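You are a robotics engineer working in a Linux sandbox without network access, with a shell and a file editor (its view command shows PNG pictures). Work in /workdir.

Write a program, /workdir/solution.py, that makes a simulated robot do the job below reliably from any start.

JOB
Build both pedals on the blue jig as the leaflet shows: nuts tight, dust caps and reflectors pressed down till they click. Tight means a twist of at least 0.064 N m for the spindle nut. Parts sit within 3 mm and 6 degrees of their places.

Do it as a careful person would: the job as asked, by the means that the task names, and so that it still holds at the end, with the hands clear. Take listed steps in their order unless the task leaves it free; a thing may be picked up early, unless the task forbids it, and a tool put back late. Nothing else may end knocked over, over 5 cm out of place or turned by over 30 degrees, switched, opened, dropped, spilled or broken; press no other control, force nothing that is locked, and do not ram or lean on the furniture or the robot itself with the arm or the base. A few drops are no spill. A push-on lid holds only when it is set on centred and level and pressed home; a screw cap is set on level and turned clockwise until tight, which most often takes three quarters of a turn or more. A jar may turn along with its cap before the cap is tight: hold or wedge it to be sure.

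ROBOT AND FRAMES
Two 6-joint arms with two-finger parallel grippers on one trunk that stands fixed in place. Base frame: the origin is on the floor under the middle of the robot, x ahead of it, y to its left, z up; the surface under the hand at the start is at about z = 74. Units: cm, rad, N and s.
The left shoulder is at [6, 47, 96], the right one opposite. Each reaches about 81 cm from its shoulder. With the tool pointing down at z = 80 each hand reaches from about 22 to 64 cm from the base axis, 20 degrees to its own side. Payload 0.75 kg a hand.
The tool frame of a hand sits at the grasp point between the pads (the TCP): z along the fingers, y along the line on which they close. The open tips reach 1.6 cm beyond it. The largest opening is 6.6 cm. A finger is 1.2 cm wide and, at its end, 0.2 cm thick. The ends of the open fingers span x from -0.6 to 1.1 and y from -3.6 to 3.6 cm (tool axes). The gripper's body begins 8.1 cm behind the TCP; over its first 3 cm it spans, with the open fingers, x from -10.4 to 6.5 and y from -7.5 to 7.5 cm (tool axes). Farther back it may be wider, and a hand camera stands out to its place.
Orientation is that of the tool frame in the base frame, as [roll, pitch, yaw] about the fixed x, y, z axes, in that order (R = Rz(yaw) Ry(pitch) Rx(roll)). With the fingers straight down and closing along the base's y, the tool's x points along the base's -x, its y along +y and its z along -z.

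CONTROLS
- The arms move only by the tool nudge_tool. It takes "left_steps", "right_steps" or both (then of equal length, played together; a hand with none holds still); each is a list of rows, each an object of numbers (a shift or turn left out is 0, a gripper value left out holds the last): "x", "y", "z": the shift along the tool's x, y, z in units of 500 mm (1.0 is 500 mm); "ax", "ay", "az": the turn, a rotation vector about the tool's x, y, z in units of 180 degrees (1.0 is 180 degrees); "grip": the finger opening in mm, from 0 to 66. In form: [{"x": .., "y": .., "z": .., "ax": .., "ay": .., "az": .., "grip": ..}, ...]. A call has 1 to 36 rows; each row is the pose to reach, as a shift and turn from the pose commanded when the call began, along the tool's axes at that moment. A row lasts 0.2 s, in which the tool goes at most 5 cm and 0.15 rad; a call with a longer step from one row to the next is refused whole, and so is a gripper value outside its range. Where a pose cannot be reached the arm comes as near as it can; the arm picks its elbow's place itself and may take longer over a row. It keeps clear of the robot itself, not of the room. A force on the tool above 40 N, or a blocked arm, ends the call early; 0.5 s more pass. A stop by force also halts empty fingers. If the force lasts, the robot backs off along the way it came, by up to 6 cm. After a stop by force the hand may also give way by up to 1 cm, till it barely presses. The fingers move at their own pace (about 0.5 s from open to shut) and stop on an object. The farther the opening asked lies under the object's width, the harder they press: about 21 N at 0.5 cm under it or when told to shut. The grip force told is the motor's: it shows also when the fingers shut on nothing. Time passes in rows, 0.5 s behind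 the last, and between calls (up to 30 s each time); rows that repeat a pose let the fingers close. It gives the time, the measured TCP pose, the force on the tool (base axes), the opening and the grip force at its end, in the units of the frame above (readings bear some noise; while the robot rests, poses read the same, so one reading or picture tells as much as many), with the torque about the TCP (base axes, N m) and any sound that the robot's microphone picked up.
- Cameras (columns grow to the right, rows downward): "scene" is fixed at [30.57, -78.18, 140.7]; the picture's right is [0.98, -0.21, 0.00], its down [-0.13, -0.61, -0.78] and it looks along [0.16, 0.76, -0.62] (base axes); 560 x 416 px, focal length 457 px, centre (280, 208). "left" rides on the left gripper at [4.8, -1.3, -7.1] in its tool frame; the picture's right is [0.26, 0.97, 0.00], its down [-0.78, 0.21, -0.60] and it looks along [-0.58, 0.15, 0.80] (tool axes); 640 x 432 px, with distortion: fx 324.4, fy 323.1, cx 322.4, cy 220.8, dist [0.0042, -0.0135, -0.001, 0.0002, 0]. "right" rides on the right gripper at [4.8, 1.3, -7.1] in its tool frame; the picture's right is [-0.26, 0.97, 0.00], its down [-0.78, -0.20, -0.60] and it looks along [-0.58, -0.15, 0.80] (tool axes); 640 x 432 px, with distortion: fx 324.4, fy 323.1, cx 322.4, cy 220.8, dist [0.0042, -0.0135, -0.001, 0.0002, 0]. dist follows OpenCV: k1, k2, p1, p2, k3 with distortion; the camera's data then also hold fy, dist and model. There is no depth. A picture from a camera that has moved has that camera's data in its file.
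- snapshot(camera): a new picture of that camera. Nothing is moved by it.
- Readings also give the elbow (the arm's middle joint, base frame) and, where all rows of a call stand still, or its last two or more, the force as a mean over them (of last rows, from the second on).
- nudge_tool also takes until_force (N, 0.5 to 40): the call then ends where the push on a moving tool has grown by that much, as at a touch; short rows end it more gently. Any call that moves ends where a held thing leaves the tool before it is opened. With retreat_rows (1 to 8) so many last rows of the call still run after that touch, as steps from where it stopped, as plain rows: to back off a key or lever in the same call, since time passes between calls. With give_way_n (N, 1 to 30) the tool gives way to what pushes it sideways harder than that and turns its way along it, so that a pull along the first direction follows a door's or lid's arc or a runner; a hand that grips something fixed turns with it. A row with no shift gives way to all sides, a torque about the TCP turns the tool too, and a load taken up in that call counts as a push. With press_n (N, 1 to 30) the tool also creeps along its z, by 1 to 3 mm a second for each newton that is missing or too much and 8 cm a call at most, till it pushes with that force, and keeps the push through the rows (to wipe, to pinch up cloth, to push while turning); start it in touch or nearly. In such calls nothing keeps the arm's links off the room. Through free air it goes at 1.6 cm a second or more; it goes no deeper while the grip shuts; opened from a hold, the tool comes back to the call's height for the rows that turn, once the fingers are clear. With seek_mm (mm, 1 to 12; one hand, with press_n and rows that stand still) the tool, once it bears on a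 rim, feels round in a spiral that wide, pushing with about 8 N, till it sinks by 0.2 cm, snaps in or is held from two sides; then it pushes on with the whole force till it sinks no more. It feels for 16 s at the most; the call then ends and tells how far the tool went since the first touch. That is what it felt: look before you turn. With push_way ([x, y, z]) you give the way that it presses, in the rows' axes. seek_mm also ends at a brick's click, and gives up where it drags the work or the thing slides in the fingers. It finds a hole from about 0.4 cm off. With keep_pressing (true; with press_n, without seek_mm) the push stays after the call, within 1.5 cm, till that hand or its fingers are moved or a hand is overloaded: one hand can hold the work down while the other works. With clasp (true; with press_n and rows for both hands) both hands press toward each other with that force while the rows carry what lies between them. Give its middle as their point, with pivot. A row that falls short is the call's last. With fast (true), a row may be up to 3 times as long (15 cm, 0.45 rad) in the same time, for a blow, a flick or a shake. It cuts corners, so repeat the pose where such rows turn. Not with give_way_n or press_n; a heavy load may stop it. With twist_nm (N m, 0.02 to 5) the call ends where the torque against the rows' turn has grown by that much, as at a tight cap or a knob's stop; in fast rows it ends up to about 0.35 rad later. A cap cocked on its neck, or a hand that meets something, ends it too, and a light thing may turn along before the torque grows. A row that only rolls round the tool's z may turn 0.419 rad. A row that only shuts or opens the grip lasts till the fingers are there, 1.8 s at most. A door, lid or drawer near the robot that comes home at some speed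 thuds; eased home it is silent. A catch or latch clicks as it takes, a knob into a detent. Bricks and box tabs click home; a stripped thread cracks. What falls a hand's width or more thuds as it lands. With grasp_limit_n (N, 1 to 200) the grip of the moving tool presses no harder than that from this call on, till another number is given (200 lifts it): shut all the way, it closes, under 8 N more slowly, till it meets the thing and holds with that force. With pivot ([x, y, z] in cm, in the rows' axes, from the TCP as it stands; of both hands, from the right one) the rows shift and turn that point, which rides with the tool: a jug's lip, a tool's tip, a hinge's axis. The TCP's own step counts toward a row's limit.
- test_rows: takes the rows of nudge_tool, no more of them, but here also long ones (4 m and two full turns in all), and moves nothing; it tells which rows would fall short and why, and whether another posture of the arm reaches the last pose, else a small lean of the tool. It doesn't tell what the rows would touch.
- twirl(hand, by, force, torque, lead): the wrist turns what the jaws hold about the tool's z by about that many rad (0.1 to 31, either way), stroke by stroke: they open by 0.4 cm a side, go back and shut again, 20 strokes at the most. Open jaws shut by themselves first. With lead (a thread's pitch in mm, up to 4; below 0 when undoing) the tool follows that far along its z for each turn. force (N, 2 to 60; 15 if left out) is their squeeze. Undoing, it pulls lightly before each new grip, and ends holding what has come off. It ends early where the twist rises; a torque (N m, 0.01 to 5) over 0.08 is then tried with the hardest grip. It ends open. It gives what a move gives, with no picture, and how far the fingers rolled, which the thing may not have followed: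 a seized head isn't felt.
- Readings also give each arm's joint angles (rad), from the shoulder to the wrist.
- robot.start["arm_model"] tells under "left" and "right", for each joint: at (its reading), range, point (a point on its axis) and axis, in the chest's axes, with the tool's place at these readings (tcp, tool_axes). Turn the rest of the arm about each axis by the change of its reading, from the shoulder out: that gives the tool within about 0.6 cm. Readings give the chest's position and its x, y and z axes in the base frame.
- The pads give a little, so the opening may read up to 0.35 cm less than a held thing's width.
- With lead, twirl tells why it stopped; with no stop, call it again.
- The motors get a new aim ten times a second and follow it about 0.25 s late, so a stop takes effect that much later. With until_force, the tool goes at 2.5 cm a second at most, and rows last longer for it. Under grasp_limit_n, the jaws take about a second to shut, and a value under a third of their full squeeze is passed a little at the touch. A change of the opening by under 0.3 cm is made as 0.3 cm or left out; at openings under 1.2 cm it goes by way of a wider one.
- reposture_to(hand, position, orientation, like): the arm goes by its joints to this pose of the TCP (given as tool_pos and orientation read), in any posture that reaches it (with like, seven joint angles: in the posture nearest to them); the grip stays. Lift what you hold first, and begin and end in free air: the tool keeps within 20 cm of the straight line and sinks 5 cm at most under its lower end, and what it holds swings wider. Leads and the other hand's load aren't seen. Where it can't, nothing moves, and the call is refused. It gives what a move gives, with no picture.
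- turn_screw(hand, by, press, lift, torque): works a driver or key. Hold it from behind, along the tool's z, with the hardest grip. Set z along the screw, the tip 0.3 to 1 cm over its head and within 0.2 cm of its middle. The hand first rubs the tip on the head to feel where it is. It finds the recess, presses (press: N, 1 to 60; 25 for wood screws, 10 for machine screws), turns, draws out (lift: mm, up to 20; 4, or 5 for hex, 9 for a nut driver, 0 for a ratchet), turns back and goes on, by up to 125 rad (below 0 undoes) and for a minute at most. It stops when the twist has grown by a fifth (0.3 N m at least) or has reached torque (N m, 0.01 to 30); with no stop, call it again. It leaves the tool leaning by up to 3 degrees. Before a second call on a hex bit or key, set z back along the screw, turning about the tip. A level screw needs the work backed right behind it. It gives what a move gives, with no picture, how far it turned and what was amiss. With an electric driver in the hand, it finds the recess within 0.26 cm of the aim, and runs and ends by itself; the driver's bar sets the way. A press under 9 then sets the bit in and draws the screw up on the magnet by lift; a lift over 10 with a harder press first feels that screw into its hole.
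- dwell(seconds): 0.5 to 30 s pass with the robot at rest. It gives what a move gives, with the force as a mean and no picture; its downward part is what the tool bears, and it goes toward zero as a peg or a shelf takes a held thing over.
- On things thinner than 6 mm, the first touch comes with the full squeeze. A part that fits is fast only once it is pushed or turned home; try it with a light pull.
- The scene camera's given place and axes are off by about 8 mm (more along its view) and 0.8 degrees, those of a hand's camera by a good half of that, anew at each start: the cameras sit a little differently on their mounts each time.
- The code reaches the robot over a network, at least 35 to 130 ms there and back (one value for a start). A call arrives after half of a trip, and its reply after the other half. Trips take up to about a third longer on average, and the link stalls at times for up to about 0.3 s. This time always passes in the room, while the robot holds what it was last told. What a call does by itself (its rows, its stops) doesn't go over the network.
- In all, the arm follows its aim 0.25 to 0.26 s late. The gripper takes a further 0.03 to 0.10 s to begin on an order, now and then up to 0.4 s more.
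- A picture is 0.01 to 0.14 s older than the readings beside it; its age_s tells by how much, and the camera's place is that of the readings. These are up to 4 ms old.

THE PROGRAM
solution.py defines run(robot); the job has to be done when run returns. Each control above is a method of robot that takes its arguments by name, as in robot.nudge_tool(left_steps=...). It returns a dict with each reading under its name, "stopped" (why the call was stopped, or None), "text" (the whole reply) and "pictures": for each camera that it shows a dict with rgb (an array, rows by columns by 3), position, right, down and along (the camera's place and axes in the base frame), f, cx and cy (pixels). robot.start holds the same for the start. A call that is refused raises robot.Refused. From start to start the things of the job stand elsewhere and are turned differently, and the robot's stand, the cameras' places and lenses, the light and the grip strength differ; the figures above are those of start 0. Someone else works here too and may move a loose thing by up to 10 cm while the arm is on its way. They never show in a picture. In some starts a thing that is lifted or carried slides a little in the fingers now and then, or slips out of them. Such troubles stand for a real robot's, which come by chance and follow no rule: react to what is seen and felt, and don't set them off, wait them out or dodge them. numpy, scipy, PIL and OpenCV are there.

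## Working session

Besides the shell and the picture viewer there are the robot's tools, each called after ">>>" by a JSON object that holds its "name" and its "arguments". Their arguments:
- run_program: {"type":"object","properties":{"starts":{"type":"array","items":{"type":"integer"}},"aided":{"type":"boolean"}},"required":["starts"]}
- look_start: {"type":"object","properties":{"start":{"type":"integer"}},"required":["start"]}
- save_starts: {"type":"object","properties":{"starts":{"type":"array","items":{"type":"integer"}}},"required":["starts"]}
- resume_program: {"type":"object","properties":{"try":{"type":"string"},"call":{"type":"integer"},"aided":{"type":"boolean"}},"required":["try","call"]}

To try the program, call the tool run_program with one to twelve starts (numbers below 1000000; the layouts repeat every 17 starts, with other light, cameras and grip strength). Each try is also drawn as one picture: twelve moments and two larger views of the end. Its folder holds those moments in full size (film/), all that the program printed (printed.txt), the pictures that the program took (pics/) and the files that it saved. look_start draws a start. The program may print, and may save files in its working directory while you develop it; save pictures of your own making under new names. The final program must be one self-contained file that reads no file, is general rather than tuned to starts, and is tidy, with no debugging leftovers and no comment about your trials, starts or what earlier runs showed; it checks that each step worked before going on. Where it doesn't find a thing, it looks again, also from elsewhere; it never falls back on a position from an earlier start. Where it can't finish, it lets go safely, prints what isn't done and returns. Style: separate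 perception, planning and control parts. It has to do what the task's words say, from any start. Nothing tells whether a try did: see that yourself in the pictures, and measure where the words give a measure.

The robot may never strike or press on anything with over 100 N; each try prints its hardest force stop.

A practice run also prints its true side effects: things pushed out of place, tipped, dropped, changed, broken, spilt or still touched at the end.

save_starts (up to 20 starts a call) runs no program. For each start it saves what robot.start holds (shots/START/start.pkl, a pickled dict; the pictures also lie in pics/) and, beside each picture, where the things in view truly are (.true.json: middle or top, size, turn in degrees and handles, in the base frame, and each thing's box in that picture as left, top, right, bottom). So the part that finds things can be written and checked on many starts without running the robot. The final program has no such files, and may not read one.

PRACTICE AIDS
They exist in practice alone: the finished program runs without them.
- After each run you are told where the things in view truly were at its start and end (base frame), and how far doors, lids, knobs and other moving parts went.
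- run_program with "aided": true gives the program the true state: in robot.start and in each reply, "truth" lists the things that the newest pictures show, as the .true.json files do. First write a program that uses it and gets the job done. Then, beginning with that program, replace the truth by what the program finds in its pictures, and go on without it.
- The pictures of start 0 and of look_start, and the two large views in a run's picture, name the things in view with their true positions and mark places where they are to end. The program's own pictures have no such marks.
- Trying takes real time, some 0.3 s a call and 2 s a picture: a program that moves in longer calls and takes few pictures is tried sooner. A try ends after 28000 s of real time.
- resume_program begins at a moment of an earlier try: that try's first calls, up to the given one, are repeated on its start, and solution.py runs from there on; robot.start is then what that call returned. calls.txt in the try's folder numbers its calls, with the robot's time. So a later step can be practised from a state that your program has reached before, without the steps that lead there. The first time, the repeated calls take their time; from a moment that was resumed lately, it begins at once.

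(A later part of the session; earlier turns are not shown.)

View /workdir/tmp/a.png

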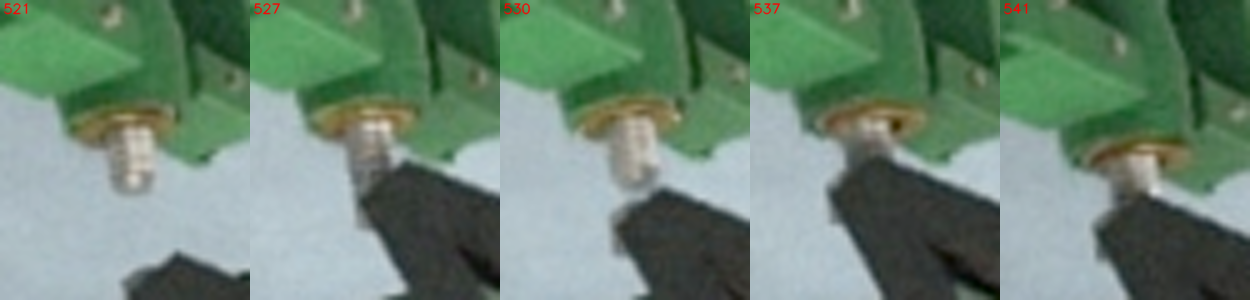

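```bash
cd /workdir; wc -l src/*; cat src/p7_plan.py
```

```text
    89 src/p0_head.py
   118 src/p1_shape.py
   122 src/p2_things.py
   120 src/p3_filter.py
   274 src/p4_view.py
   140 src/p5_hand.py
   437 src/p6_scene.py
   527 src/p7_plan.py
   114 src/p8_arm.py
   494 src/p9_skills.py
   366 src/pa_job.py
  2801 total
# ======================================================================================
# Planning: how parts are held and where they go
# ======================================================================================

def tool_axes(azimuth, lean):
    """Fingers that lean from straight down toward an azimuth. The camera rides below them and sees
    the work from the side; with a lean under zero it rides above them and sees the work from the top."""
    return rz(azimuth + math.pi * (lean < 0)) @ ry(math.pi - lean)


PAD = np.array([(x, 0, FINGER_TIP - back) for back in np.arange(0, 3, 0.04)
                for x in np.arange(-0.17 - 0.35 * back, 0.83 + 0.11 * back, 0.04)])


def pad_point(axes, depth):
    """The middle of the pads at a depth over their lowest corner, in the tool's frame."""
    heights = PAD @ axes[2]
    return PAD[np.abs(heights - heights.min() - depth) < 0.04].mean(0)


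def pad_pose(point, axes, depth):
    return pose(point - axes @ pad_point(axes, depth), axes)


# The tool's pose on a part, the point held, the turn that the closing fingers give the part, and the ways
# in which the hand may come: from 0, along the fingers, to 1, straight down.
Grasp = collections.namedtuple('Grasp', 'tool point width opening skew cost ways')


def grasps(point, width, opening, depth, leans, azimuths=(0,), skews=(0,), about=EZ, cost=0.0):
    """Grasps of a point from many ways, in degrees; with no depth, by the very ends of the fingers.
    They are skewed about z for a part that stands, and about x for one that lies."""
    result = []
    for lean, sign, azimuth, skew in itertools.product(leans, (1, -1), azimuths, skews):
        vector = rz(azimuth * DEG) @ about * skew * DEG
        axes = turn(vector) @ tool_axes(azimuth * DEG, sign * lean * DEG)
        pad = pad_point(axes * np.sign(90 - lean), depth) if depth else np.array([0.3, 0, 1.2])
        result.append(Grasp(pose(point - axes @ pad, axes), np.array(point, float), width, opening, vector,
                            cost + (skew / 14) ** 2, (0, 0.5, 1) if depth else (0,)))
    return result


# The grasps with a cost are for parts that stand awkwardly or have fallen over.
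LEANS, SKEWS = (26, 33, 40, 47, 54), (0, 10, -10, 20, -20)
GRASPS = {
    'spindle': (grasps((0, 0, 4.2), 1.12, 3.0, 1.15, (35, 42, 49, 55), range(0, 180, 10))
                + grasps((0, 0, 4.2), 1.12, 2.6, None, range(45, 136, 15), range(0, 180, 20), cost=3)
                + grasps((0, 0, 7.5), 0.9, 2.2, None, range(45, 136, 15), range(0, 180, 20), cost=5)
                + grasps((0, 0, 4.6), 1.1, 4.0, None, (45, 60, 120, 135), range(0, 180, 20), (25, -25, 45, -45), EX, cost=5)),
    'seal': grasps((0, 0, 0.15), 2.1, 3.4, 0.55, LEANS),
    'inner bearing': grasps((0, 0, 0.25), 2.14, 3.4, 0.65, LEANS),
    'outer bearing': grasps((0, 0, 0.25), 1.62, 3.0, 0.5, LEANS),
    'washer': grasps((0, 0, 0.1), 1.6, 3.0, 0.45, LEANS),
    'nut': (grasps((0, 0, 0.3), 1.3, 2.8, 0.5, LEANS, (30,), SKEWS)
            + grasps((0, 0, 0.3), 1.4, 2.8, None, (40, 50, 60, 75, 90, 110), cost=8)),
    'cap': (grasps((0, 0, 1.1), 2.58, 4.0, 0.7, (*LEANS, 61, 68, 126, 133, 140))
            + grasps((0, 0, 1.5), 2.58, 3.8, 0.5, range(38, 54, 2), (0, 5), cost=2)),
    'reflector': (grasps((0, 0, 3.2), 0.42, 2.4, 0.6, (24, 30, 36, 42, 48), (90,))
                  + grasps((0, 0, 3.2), 1.28, 3.6, None, (35, 45, 60, 90, 120, 135, 145), (0,), (0, 25, -25, 45, -45), EX, cost=12)),
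    'body': (grasps((0, 0, 8.0), 2.04, 4.5, 1.1, (12, *LEANS, 61), skews=SKEWS)
             + grasps((2.6, 0, 7.9), 1.98, 4.5, 0.9, (*LEANS, 61), (0, 180), SKEWS, cost=2)
             + grasps((0, 0, 8.65), 2.06, 3.4, 0.22, (40, 47, 54, 61, 68), range(40, 150, 10), cost=4)
             + grasps((0, 0, 5.7), 1.82, 3.2, None, (58, 64, 70), (90,), cost=7)
             + grasps((0, 0, 2.9), 1.82, 3.2, None, (90, 110, 122), (90,), cost=9)
             + grasps((0, 0, 0.2), 2.56, 3.8, None, (112, 125, 140), (70, 90, 110), cost=9)
             + grasps((2.6, 0, 1.1), 1.98, 4.0, None, (125, 135, 145), (0, 180), (0, 15, -15), cost=5)
             + grasps((-3.7, 0, 4.5), 1.98, 4.8, None, (45, 60, 90, 120, 135), (0,), (0, 25, -25), EX, cost=9))}
GRIP_LIMITS = {'seal': 8, 'cap': 22}

# The heights of a part's foot where it meets what takes it, where it is surely in, where it is let go
# and where it then rests; how far off centre it may be; the lean that shows the work best, and the
# cost of leaning the other way.
Fit = collections.namedtuple('Fit', 'entry deep release seat snug lean other_way')
FITS = {
    'spindle': Fit(1.9, 0.45, 0.05, 0.0, 0.3, 35, 4),
    'seal': Fit(SPINDLE_LENGTH, 4.0, 2.9, 2.35, 0.4, 33, 4),
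    'inner bearing': Fit(SPINDLE_LENGTH, 4.2, 3.15, 2.65, 0.4, 33, 4),
    'body': Fit(SPINDLE_LENGTH, 2.98, 2.7, 2.65, 0.4, 36, 1),
    'outer bearing': Fit(SPINDLE_LENGTH, 12.3, 11.85, 10.97, 0.15, -33, 12),
    'washer': Fit(SPINDLE_LENGTH, 12.3, 11.95, 11.45, 0.15, -33, 12),
    'nut': Fit(SPINDLE_LENGTH, 12.75, 11.9, 12.45, 0.1, -33, 12),
    'cap': Fit(SPINDLE_LENGTH, 11.36, 10.9, 11.25, 0.1, -33, 3),
    'reflector': Fit(FRAME_TOP, 6.6, 6.0, 2.6, 0.35, 33, 30)}

# The parts that click: the height of their foot once they have, and the hardest push to give them.
Snap = collections.namedtuple('Snap', 'home force')
SNAPS = {'cap': Snap(11.1, 56), 'reflector': Snap(2.4, 40)}


class Place:
    """Where a part of a kind belongs on a pedal; reflectors have one at each end of the body."""

    def __init__(self, pedal, kind, part, end=0):
        self.pedal, self.kind, self.part, self.end, self.fit = pedal, kind, part, end, FITS[kind]
        self.yaws = np.arange(0, {'body': 180, 'nut': 60}.get(kind, 1), 10) * DEG
        self.clicked, self.wrench, self.done = False, None, False

    def __str__(self):
        return f"the {'left' if self.pedal.side > 0 else 'right'} pedal's {self.kind}"

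    @property
    def base(self):
        return self.pedal.body if self.end else self.pedal.sway

    @property
    def outward(self):
        """The way in which a reflector's channel is open; nothing for other places."""
        return self.end * self.base.pose[:3, 0]

    def local(self, height, yaw=0.0):
        return pose((self.end * CHANNEL_X, 0, height), rz(yaw))

    def pose(self, height, yaw=0.0):
        return self.base.pose @ self.local(height, yaw)

    def yaw_of(self, part_pose):
        return math.atan2(*(inverse(self.base.pose) @ part_pose)[1::-1, 0])

    def take(self, yaw):
        """From now on the part is expected at rest in this place."""
        doubt = spread(0.01, [0.1, 0.1, 0]) if self.kind == 'spindle' else spread([0.03, 0.03, 0.06], [0.4, 0.4, 3])
        self.part.reset(self.base, self.local(SNAPS[self.kind].home if self.clicked else self.fit.seat, yaw), doubt)
        self.part.state = 'built'


# ======================================================================================
# Planning: reach, room and ways
# ======================================================================================

def gripper_points(side):
    """Points on the gripper's bar, housing and cameras, in the tool's frame."""
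    def prism(half, corners):
        return np.array([(x, y, z) for y in (-half, half) for x, z in corners], float), 'black'

    return Shape([box((-3.2, 2.9), 7.6, (-11.1, -8.1), 'black'), box(3, 4, (-23, -11.1), 'black'),
                  prism(2.3, ((-10.5, -9.4), (-6.4, -11.3), (-11.7, -12), (-7.6, -13.9))),
                  prism(2, ((-7, -11.5), (-7.6, -13.9), (-2.5, -11.5), (-2.5, -15))),
                  box((3.9, 6.5), (-1.3 * side - 1.2, -1.3 * side + 1.2), (-9.3, -6.7), 'black')]).surface(1.1)


GRIPPER = {side: gripper_points(side) for side in (1, -1)}
FINGER = finger_shape(1).surface(0.7)
STAND_FRONT, STAND_TOP = 18.0, 85.0
STAND_OFF = 7.0
LIFT = 2.6
RUN_UP = 14 * DEG


@functools.cache
def load_points(kind):
    return SHAPES[kind].surface(0.9)


def raised(tools, height):
    """One pose or many, moved up."""
    result = np.array(tools)
    result[..., 2, 3] += height
    return result


def backed(tools, way):
    """One pose of the tool or many, drawn back along the fingers."""
    return tools @ pose(-way * EZ)


def approach(tool, way, share):
    """The pose that lies a share of the stand-off before a grasp, on one of its ways."""
    return shifted(tool, share * (STAND_OFF - 2 * way) * unit(way * EZ - (1 - way) * tool[:3, 2]))


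def push_pose(body_pose, angle, way, end, axes):
    """The tool's pose at which shut fingertips touch one end of a body that has turned by an angle, to turn it on one way."""
    frame = body_pose @ pose(axes=rz(angle))
    ahead = frame[:3, 1] * end * way
    tips = np.vstack([(PAD + np.outer(0.18 + 0.43 * (FINGER_TIP - PAD[:, 2]), EY)) * [1, side, 1] for side in (1, -1)]) @ axes.T
    tips = tips[tips[:, 2] < tips[:, 2].min() + 0.65]
    middle = np.array([*tips[:, :2].mean(0), tips[:, 2].min()])
    contact = apply(frame, (4.0 * end, -0.99 * end * way, FRAME_TOP - 0.65))
    return pose(contact - middle - ahead * ((tips - middle) @ ahead).max(), axes)


def blend(start, end, share):
    """The pose that lies a share of the way from start to end."""
    rotation = turn(share * turn_vector(end[:3, :3] @ start[:3, :3].T)) @ start[:3, :3]
    return pose(start[:3, 3] + share * (end[:3, 3] - start[:3, 3]), rotation)


def steps_between(start, end, shift, angle):
    """How many steps of a shift and an angle at most lie between two poses, as a fraction."""
    far = np.linalg.norm(end[:3, 3] - start[:3, 3]) / shift
    return max(far, np.linalg.norm(turn_vector(end[:3, :3] @ start[:3, :3].T)) / angle)


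def misgiving(tool, failures):
    """The cost of a pose of the tool for being like some at which it has failed."""
    return sum(6 / (1 + steps_between(tool, failed, 1.0, 0.2) ** 4) for failed in failures)


def straight(hand, start, end, step):
    """Joint readings along the straight way of the true tool from one pose to another."""
    count = max(1, math.ceil(steps_between(start, end, step, step * 0.045)))
    return [hand.kinematics.confine(hand.joints_for(blend(start, end, (k + 1) / count))) for k in range(count)]


def paced(hand, corners, step):
    """Joint readings through others, with even steps of the tool that start and end gently."""
    fine = np.vstack([np.linspace(a, b, math.ceil(np.abs(b - a).max() / 0.06) + 2)[:-1]
                      for a, b in zip(corners, corners[1:])] + [corners[-1]])
    tools = [hand.tool_at(q) for q in fine]
    way = np.cumsum([0] + [steps_between(a, b, step, 0.135) + 1e-9 for a, b in zip(tools, tools[1:])])
    count = math.ceil(way[-1]) + 1
    steps = np.minimum(1, np.minimum(np.arange(count) + 1, count - np.arange(count)) / 2)
    marks = np.cumsum(steps) * way[-1] / steps.sum()
    return list(np.column_stack([np.interp(marks, way, column) for column in fine.T]))


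# The first leg of a part's way: who takes it how, where it goes, and whether that is its place.
Leg = collections.namedtuple('Leg', 'cost hand grasp target final')


class Planner:
    """Weighs poses by how easily an arm reaches them and how much room they leave."""

    REGRASP = 9.0

    def __init__(self, scene):
        self.scene = scene

    @staticmethod
    def strain(hand, runs):
        """The cost of holding each run of tool poses (poses by runs): a stretched arm or straight wrist is unsteady."""
        q = hand.joints_for(np.asarray(runs))
        cost = (0.89 / np.maximum(q[..., 2], 0.1)) ** 5 + (0.25 / np.maximum(q[..., 4], 0.01)) ** 2
        cost += np.sum((np.maximum(np.abs(q[..., 3:]) - [1.4, 1.75, 2.5], 0) / [0.7, 0.2, 0.35]) ** 2, axis=-1)
        cost += (np.maximum(q[..., 1] - 1.16, 0) / 0.03) ** 2
        smooth = np.abs(np.diff(q, axis=0)).max(axis=(0, -1), initial=0) < 1.4
        return np.where(hand.kinematics.allows(q).all(0) & smooth, (cost.max(0) + cost[0]) / 2, np.inf)

    @staticmethod
    def _points(hand, tool, gap, load):
        """Points on the gripper with the forearm, and on the fingers with their load.
        Wide open fingers are only for looking, so the space between them counts as theirs."""
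        elbow, wrist = hand.kinematics.forward(hand.joints_for(tool))[1][2:4] + hand.shoulder
        forearm = np.linspace(wrist, elbow, 12)[:, None] + 4.5 * np.vstack([np.eye(3), -np.eye(3)])
        halves = (gap / 2, gap / 4, 0) if gap > 6 else (gap / 2,)
        tips = [(FINGER + half * EY) * [1, side, 1] for half in halves for side in (1, -1)]
        tips += [apply(load.local, load_points(load.name))] if load else []
        return np.vstack([apply(tool, GRIPPER[hand.side]), *forearm]), apply(tool, np.vstack(tips))

    def room(self, hand, tool, gap, load=None, skip=()):
        """How far the gripper, and how far the fingers with their load, stay from everything else."""
        bulk, tips = self._points(hand, tool, gap, load)
        points = np.vstack([bulk, tips])
        free = np.concatenate([bulk[:, 2], tips[:, 2] + 0.5]) - self.scene.floor
        free = np.minimum(free, np.maximum(points[:, 0] - STAND_FRONT, points[:, 2] - STAND_TOP))
        for thing in self.scene.things:
            if thing not in skip and thing.parent is not hand.tool:
                local = apply(inverse(thing.pose), points)
                near = np.linalg.norm(local - thing.shape.middle, axis=1) < thing.shape.radius + 3
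                if near.any():
                    free[near] = np.minimum(free[near], thing.shape.distance(local[near]))
        return free[:len(bulk)].min(), free[len(bulk):].min()

    def apart(self, hand, tool):
        """How far an arm stays from the other one as that stands now."""
        other = self.scene.other(hand)
        return cdist(*(np.vstack(self._points(one, at, one.gap, None))[::5] for one, at in ((hand, tool), (other, other.tool.pose)))).min()

    def crowding(self, hand, tools, gap, skip=()):
        """The cost of the least room at some poses."""
        cost = 0.0
        for tool in tools:
            bulk, tips = self.room(hand, tool, gap, skip=skip)
            if bulk < 0.3 or tips < -0.1:
                return np.inf
            cost = max(cost, (max(1.6 - bulk, 0) / 0.5) ** 2 + (max(0.5 - tips, 0) / 0.3) ** 2)
        return cost

    def choose(self, runs, costs, gap, hands=None, skip=()):
        """The cost, hand and index of the best of many runs of tool poses (poses by runs)."""
        hands, runs, best = hands or self.scene.hands, np.asarray(runs), (np.inf, None, None)
        totals = np.array([self.strain(hand, runs) + costs for hand in hands])
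        for h, k in zip(*np.unravel_index(np.argsort(totals, axis=None)[:300], totals.shape)):
            if totals[h, k] >= best[0] - 0.2:
< truncated lines 298-324 >
...p, load) if height else end for end in (clear, target))
            rise = [hand.joints, *straight(hand, start, clear, 2), *straight(hand, clear, first, 2)]
            drop = [hand.joints_for(last), *straight(hand, last, target, 2)]
            legs = ((rise, 3.0), ([rise[-1], drop[0]], 4.2), (drop, 3.0))
            path = [q for corners, step in legs if np.abs(corners[-1] - corners[0]).max() > 0.004
                    for q in paced(hand, corners, step)] or drop[-1:]
            margin, toll = 0.0, 0.015 * max(height - 80, 0)
            for tool in map(hand.tool_at, path):
                need = min(2.2, *(room + 0.25 * np.linalg.norm(tool[:3, 3] - at) for at, room in ends))
                margin = min(margin, room_at(tool) - need)
                if margin - toll < best[0]:
                    break
            best = max(best, (margin - toll, path), key=lambda pair: pair[0])
            if margin == 0:
                break
        if best[0] < -1.9:
            raise Mishap('no free way leads there')
        return best[1]

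    def vantage(self, point, distance, sight=-EZ, hands=None):
        """A hand and a pose from which its camera sees a point, about along a line of sight, and from farther away
        where there is little room. It keeps away from the other hand if that holds a part."""
        axes = [tool_axes(azimuth * DEG, lean * DEG) for azimuth in range(-120, 121, 12) for lean in range(-59, 45, 8)]
        options = []
        for farther, hand in itertools.product((0, 4, 8), hands or self.scene.hands):
            if any(option[0] < farther for option in options):
                break
            cameras = np.array([pose(axes=one) for one in axes]) @ hand.mount
            tools = np.array([pose(point - (distance + farther) * camera[:3, 2] - camera[:3, 3], one) for camera, one in zip(cameras, axes)])
            costs = 30 * (1 - cameras[:, :3, 2] @ unit(sight)) + 0.3 * np.abs(hand.joints_for(tools) - hand.joints).max(1) + farther
            if any(part.holder is self.scene.other(hand) for part in self.scene.parts):
                costs += [np.inf if self.apart(hand, tool) < 8 else 0 for tool in tools]
            with contextlib.suppress(Mishap):
                cost, _, k = self.choose([tools, raised(tools, -1)], costs, 8.0, [hand])
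                options.append((cost, hand, tools[k]))
        if not options:
            raise Mishap('neither hand gets a view there')
        return min(options, key=lambda option: option[0])[1:]

    def fingertips(self, part, point, depth, gap, turns=(0,), costs=lambda azimuth: 0):
        """The cost, hand and tool's axes for working on a part at a point with the pads, while the tool makes some turns."""
        attitudes = [(azimuth * DEG, lean * DEG) for azimuth in range(-110, 111, 5) for lean in (-44, -36, -28, 22, 30, 37, 44, 51)]
        runs = [[pad_pose(point, tool_axes(azimuth + by, lean), depth) for azimuth, lean in attitudes] for by in turns]
        totals = [((lean - 30 * DEG * np.sign(lean)) / 0.3) ** 2 + 4 * (lean < 0) + costs(azimuth) + misgiving(tool, part.failures)
                  for (azimuth, lean), tool in zip(attitudes, runs[0])]
        cost, hand, k = self.choose([*runs, backed(np.array(runs[0]), 4)], totals, gap, skip=[part])
        return cost, hand, tool_axes(*attitudes[k])

    def pressing(self, place):
        """The cost, hand and tool's axes for pressing a part home. On a reflector the fingers lean along its width."""
        part = place.part
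        width = math.atan2(part.pose[1, 1], part.pose[0, 1])
        return self.fingertips(part, part.top + 0.4 * EZ, 0.02, 0,
                               costs=lambda azimuth: abs(place.end) * (wrap(azimuth - width, math.pi) / 0.4) ** 2)

    def sweep(self, body, by):
        """A hand, an end of the body and the tool's axes for pushing the body round by an angle."""
        options = [(end, tool_axes(azimuth * DEG, lean * DEG)) for end in (1, -1) for azimuth in range(-105, 106, 15)
                   for lean in (-38, -25, 15, 30, 43)]
        angles = np.linspace(-RUN_UP * np.sign(by), by, 4)
        runs = np.array([[push_pose(body.pose, angle, np.sign(by), *option) for option in options] for angle in angles])
        riding = [thing for thing in self.scene.things if body in (thing, thing.parent)]
        _, hand, k = self.choose([raised(runs[0], 3), *runs], 0, 0, skip=riding)
        return hand, *options[k]

    def touches(self, part):
        """The costs, hands and poses with which shut fingertips get onto a loose part, the best first."""
        points, found = apply(part.pose, load_points(part.name)), []
        for share, hand in itertools.product((0, 0.75, -0.75), self.scene.hands):
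            spot = part.centre + share * part.shape.radius * part.axis
            spot[2] = points[np.linalg.norm((points - spot)[:, :2], axis=1) < 1.4, 2].max(initial=TABLE)
            tools = np.array([pad_pose(spot, tool_axes(azimuth * DEG, lean * DEG) @ rz(roll * DEG), 0.02)
                              for azimuth in range(-110, 111, 10) for lean in (-44, 20, 44, 60) for roll in (0, 45, -45, 90, -90)])
            costs = self.strain(hand, [tools, raised(tools, 3)]) + np.abs(tools[:, 2, 1]) + abs(share)
            found += [(cost + misgiving(tool, part.failures) + self.crowding(hand, [tool, raised(tool, 3)], 0, [part]), hand, tool)
                      for cost, tool in zip(costs, tools) if cost < 15]
        return sorted((touch for touch in found if touch[0] < np.inf), key=lambda touch: touch[0])

    def dragging(self, part):
        """The cost, hand, pose of the tool and shift for dragging a loose part into the open."""
        def clearance(points, limit):
            return min(thing.shape.distance(apply(inverse(thing.pose), points), limit).min()
                       for thing in self.scene.things if thing is not part)

        def cramp(shift):
            end = part.centre + shift
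            low, high = clearance(points + shift + EZ, 3.0), clearance([end + 9 * EZ], 12.0)
            return (3 - low) ** 2 + 0.1 * (12 - high) ** 2 + 0.15 * abs(end[0] - 40) + 0.1 * np.linalg.norm(shift)

        points, touches, shares = apply(part.pose, load_points(part.name)), self.touches(part)[:12], np.linspace(0.1, 1, 10)
        least = min(clearance(points + 0.3 * EZ, 3.0), 0.25) - 0.1
        for shift in sorted((far * rz(angle * DEG)[:, 0] for far in (4, 8, 12) for angle in range(0, 360, 15)), key=cramp):
            if all(clearance(points + share * shift + 0.3 * EZ, 3.0) > least for share in shares):
                for cost, hand, tool in touches:
                    run = [shifted(tool, share * shift) for share in shares[1::2]] + [shifted(tool, shift + 3 * EZ)]
                    if all(map(hand.reaches, run)) and (room := self.crowding(hand, run, 0, [part])) < np.inf:
                        return cost + room + cramp(shift), hand, tool, shift
        raise Mishap(f'the {part.name} lies out of reach')

    def _rests(self, part):
        """Poses in which a part may be set down on clear spots of the table. A body that has fallen over
        may be laid down, and a spindle keeps the side up that is up now."""
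        ways = RESTS[part.name] + (LANDINGS['body'][:2] if part.name == 'body' and part.axis[2] < 0.5 else [])
        if part.name == 'spindle':
            ways = [axes @ rz(math.atan2(part.pose[2, 1], -part.pose[2, 0])) for axes in ways]
        grid = np.array([(x, y, TABLE + 0.3) for x in np.arange(29.0, 52) for y in np.arange(-54.0, 55)])
        reach = max(part.shape.radius, 2.0) + 2.5
        for thing in self.scene.things:
            if thing is not part:
                grid = grid[thing.shape.distance(apply(inverse(thing.pose), grid), reach) >= reach]
        spots = {tuple(grid[np.argmin(np.linalg.norm(grid[:, :2] - wish, axis=1)), :2])
                 for wish in ((34, 0), (41, 0), (38, 9), (38, -9), (48, 48), (48, -48)) if len(grid)}
        return [resting(part.shape, rz(yaw) @ axes, np.array([*spot, TABLE])) for spot in sorted(spots) for axes in ways
                for yaw in np.arange(0, 360 if abs(axes[2, 2]) < 0.5 else PERIODS.get(part.name, 1), 20) * DEG]

    def parking(self, part):
        """The pose on the table in which a held part is set down most easily; if need be, just as it hangs."""
        rests = self._rests(part)
        low = part.pose[2, 3] - apply(part.pose, part.shape.points)[:, 2].min()
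        hanging = [pose((*rest[:2, 3], TABLE + low), part.pose[:3, :3]) for rest in rests[::3]]
        tools = np.reshape(rests + hanging, (-1, 4, 4)) @ inverse(part.local)
        costs = (np.arccos(np.clip(-tools[:, 2, 2], -1, 1)) / 0.7) ** 4 + 30 * (np.arange(len(tools)) >= len(rests))
        return (rests + hanging)[self.choose([raised(tools, 0.5), raised(tools, LIFT)], costs, part.grasp.opening, [part.holder])[2]]

    def grasp_pose(self, part_pose, grasp, share=0.0):
        """The tool's pose for a grasp, raised where the fingertips would dig into what lies under the part;
        or the pose a share of the stand-off before that."""
        tool = part_pose @ grasp.tool
        level = self.scene.level_at(apply(part_pose, [grasp.point]))[0]
        return approach(raised(tool, max(0, level + 0.06 - apply(tool, PAD)[:, 2].min())), grasp.ways[0], share)

    def plan(self, place, detour=None):
        """The first leg of the best way to bring a part to its place. With a detour the part is set down
        in between; if that is left open, only where it pays. A leg of infinite cost means there is no way."""
        leg = self._search(place, self._rests(place.part) if detour else [], detour)
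        if detour is None and leg.cost > self.REGRASP + 5:
            leg = self._search(place, self._rests(place.part), detour)
        return leg

    def _search(self, place, rests, detour):
        """Finds the cheapest chain of grasps over a part's poses; room is only checked along chains that look best."""
        part, fit, hands = place.part, place.fit, self.scene.hands
        holds = GRASPS[part.name] + ([part.grasp._replace(tool=inverse(part.local))] if part.state == 'held' else [])
        spins = np.array([pose(axes=rz(yaw * DEG)) for yaw in range(0, 360, PERIODS.get(part.name, 10))])
        poses, stops = np.array([part.pose, *rests, *(place.pose(fit.release + 0.4, yaw) for yaw in place.yaws)]), len(rests) + 1
        tools = poses[:, None, None] @ (spins @ np.array([hold.tool for hold in holds])[:, None])
        rises = np.where(np.arange(len(poses)) < stops, LIFT, fit.entry + 0.8 - fit.release)

        tilt, slope = np.arccos(np.clip(-tools[..., 2, 2], -1, 1)) / DEG, np.abs(tools[..., 2, 1])
        attitude = (np.maximum(tilt - 45, 0) / 15) ** 2 + (slope / 0.2) ** 2
        attitude[stops:] = ((tilt[stops:] - abs(fit.lean)) / 14) ** 2 + fit.other_way * (tools[stops:, ..., 2, 0] * fit.lean > 0)
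        attitude[stops:] += (part.name == 'body') * np.abs(place.yaws - math.pi / 2)[:, None, None]
        attitude[stops:] += 40 * (tools[stops:, ..., :3, 2] @ place.outward > 0.3)
        attitude[1:stops] += self.REGRASP
        usable = (tilt < 74) & (slope < 0.45)
        cost = np.full((len(hands), *usable.shape), np.inf)
        some = tools[usable]
        for h, hand in enumerate(hands):
            runs = [backed(some, STAND_OFF), some, raised(some, rises[np.nonzero(usable)[0]])]
            cost[h][usable] = self.strain(hand, runs[1:]) + attitude[usable] + np.minimum(0.1 * self.strain(hand, runs[:2]), 4)
        checked, fitted = np.zeros(cost.shape, bool), {}
        if part.state == 'held':
            cost[:, 0], checked[:, 0] = np.inf, True
            cost[hands.index(part.holder), 0, -1, 0] = 0

        for _ in range(600):
            chain, total = self._cheapest(cost, stops, np.array([hold.cost for hold in holds]), detour)
            fresh = [index for index in chain if not checked[index]]
            if not fresh:
                break
            for h, p, g, s in fresh:
                tool = self.grasp_pose(poses[p] @ spins[s], holds[g]) if p < stops else tools[p, g, s]
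                extra, fitted[h, p, g, s] = self._access(hands[h], tool, rises[p], holds[g], p == 0, part)
                cost[h, p, g, s] += extra
                checked[h, p, g, s] = True
        if fresh or not chain:
            return Leg(np.inf, None, None, None, False)
        (h, _, g, s), (_, p, _, t) = chain[:2]
        grasp = fitted.get(chain[0], holds[g])
        grasp = grasp._replace(tool=spins[s] @ grasp.tool, point=apply(spins[s], grasp.point), skew=apply(spins[s], grasp.skew))
        return Leg(total, hands[h], grasp, tools[p, g, t] @ inverse(grasp.tool), p >= stops)

    def _access(self, hand, tool, rise, grasp, taking, part):
        """The cost of the room at a grasp, over it and on the best way to it or from it; and the grasp with that way.
        A grasp like one that has failed costs more. Where things stand close beside a loose part, the fingers open less."""
        toll, opening = 0.0, grasp.opening
        if taking and part.parent is None:
            toll, opening = min((extra + (max(0.6 - self.room(hand, raised(tool, 0.55), gap, skip=[part])[1], 0) / 0.15) ** 2, gap)
                                for extra, gap in ((0, opening), (1.5, grasp.width + 0.9 + 3 * np.linalg.norm(grasp.skew))))
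        toll += taking * misgiving(tool, part.failures)
        gap, best = opening - 0.4 * (not taking), (np.inf, 0)
        least = self.crowding(hand, [tool, raised(tool, rise / 2), raised(tool, rise)], gap, [part])
        for way in grasp.ways if taking else (0,):
            run = [approach(tool, way, share) for share in (0.5, 1)]
            if least + 2 * way < best[0] and hand.reaches(run[1]):
                best = min(best, (max(least, self.crowding(hand, run, gap, [part])) + 2 * way, way))
        return best[0] + toll, grasp._replace(opening=opening, ways=best[1:])

    @staticmethod
    def _cheapest(cost, stops, grasp_costs, detour):
        """The indices (hand, pose, grasp, spin) of takes and puts from the first pose to a pose beyond stops, and their cost."""
        def onward(end=None):
            return (least + value[:, None])[:, 1:end].min(1, initial=np.inf) + grasp_costs

        least, value = cost.min(3), np.where(np.arange(cost.shape[1]) < stops, np.inf, 0)
        for _ in range(2 * (stops > 1)):
            value[:stops] = (least[:, :stops] + onward()[:, None]).min(axis=(0, 2))
        end = stops if detour else None
        total, chain, p = (least[:, 0] + onward(end)).min(), [], 0
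        while p < stops and np.isfinite(total) and len(chain) < 8:
            h, g = np.unravel_index(np.argmin(least[:, p] + onward(end)), least[:, p].shape)
            following = 1 + np.argmin((least[h, :, g] + value)[1:end])
            chain += [(h, at, g, np.argmin(cost[h, at, g])) for at in (p, following)]
            p, end = following, None
        return chain, total
```

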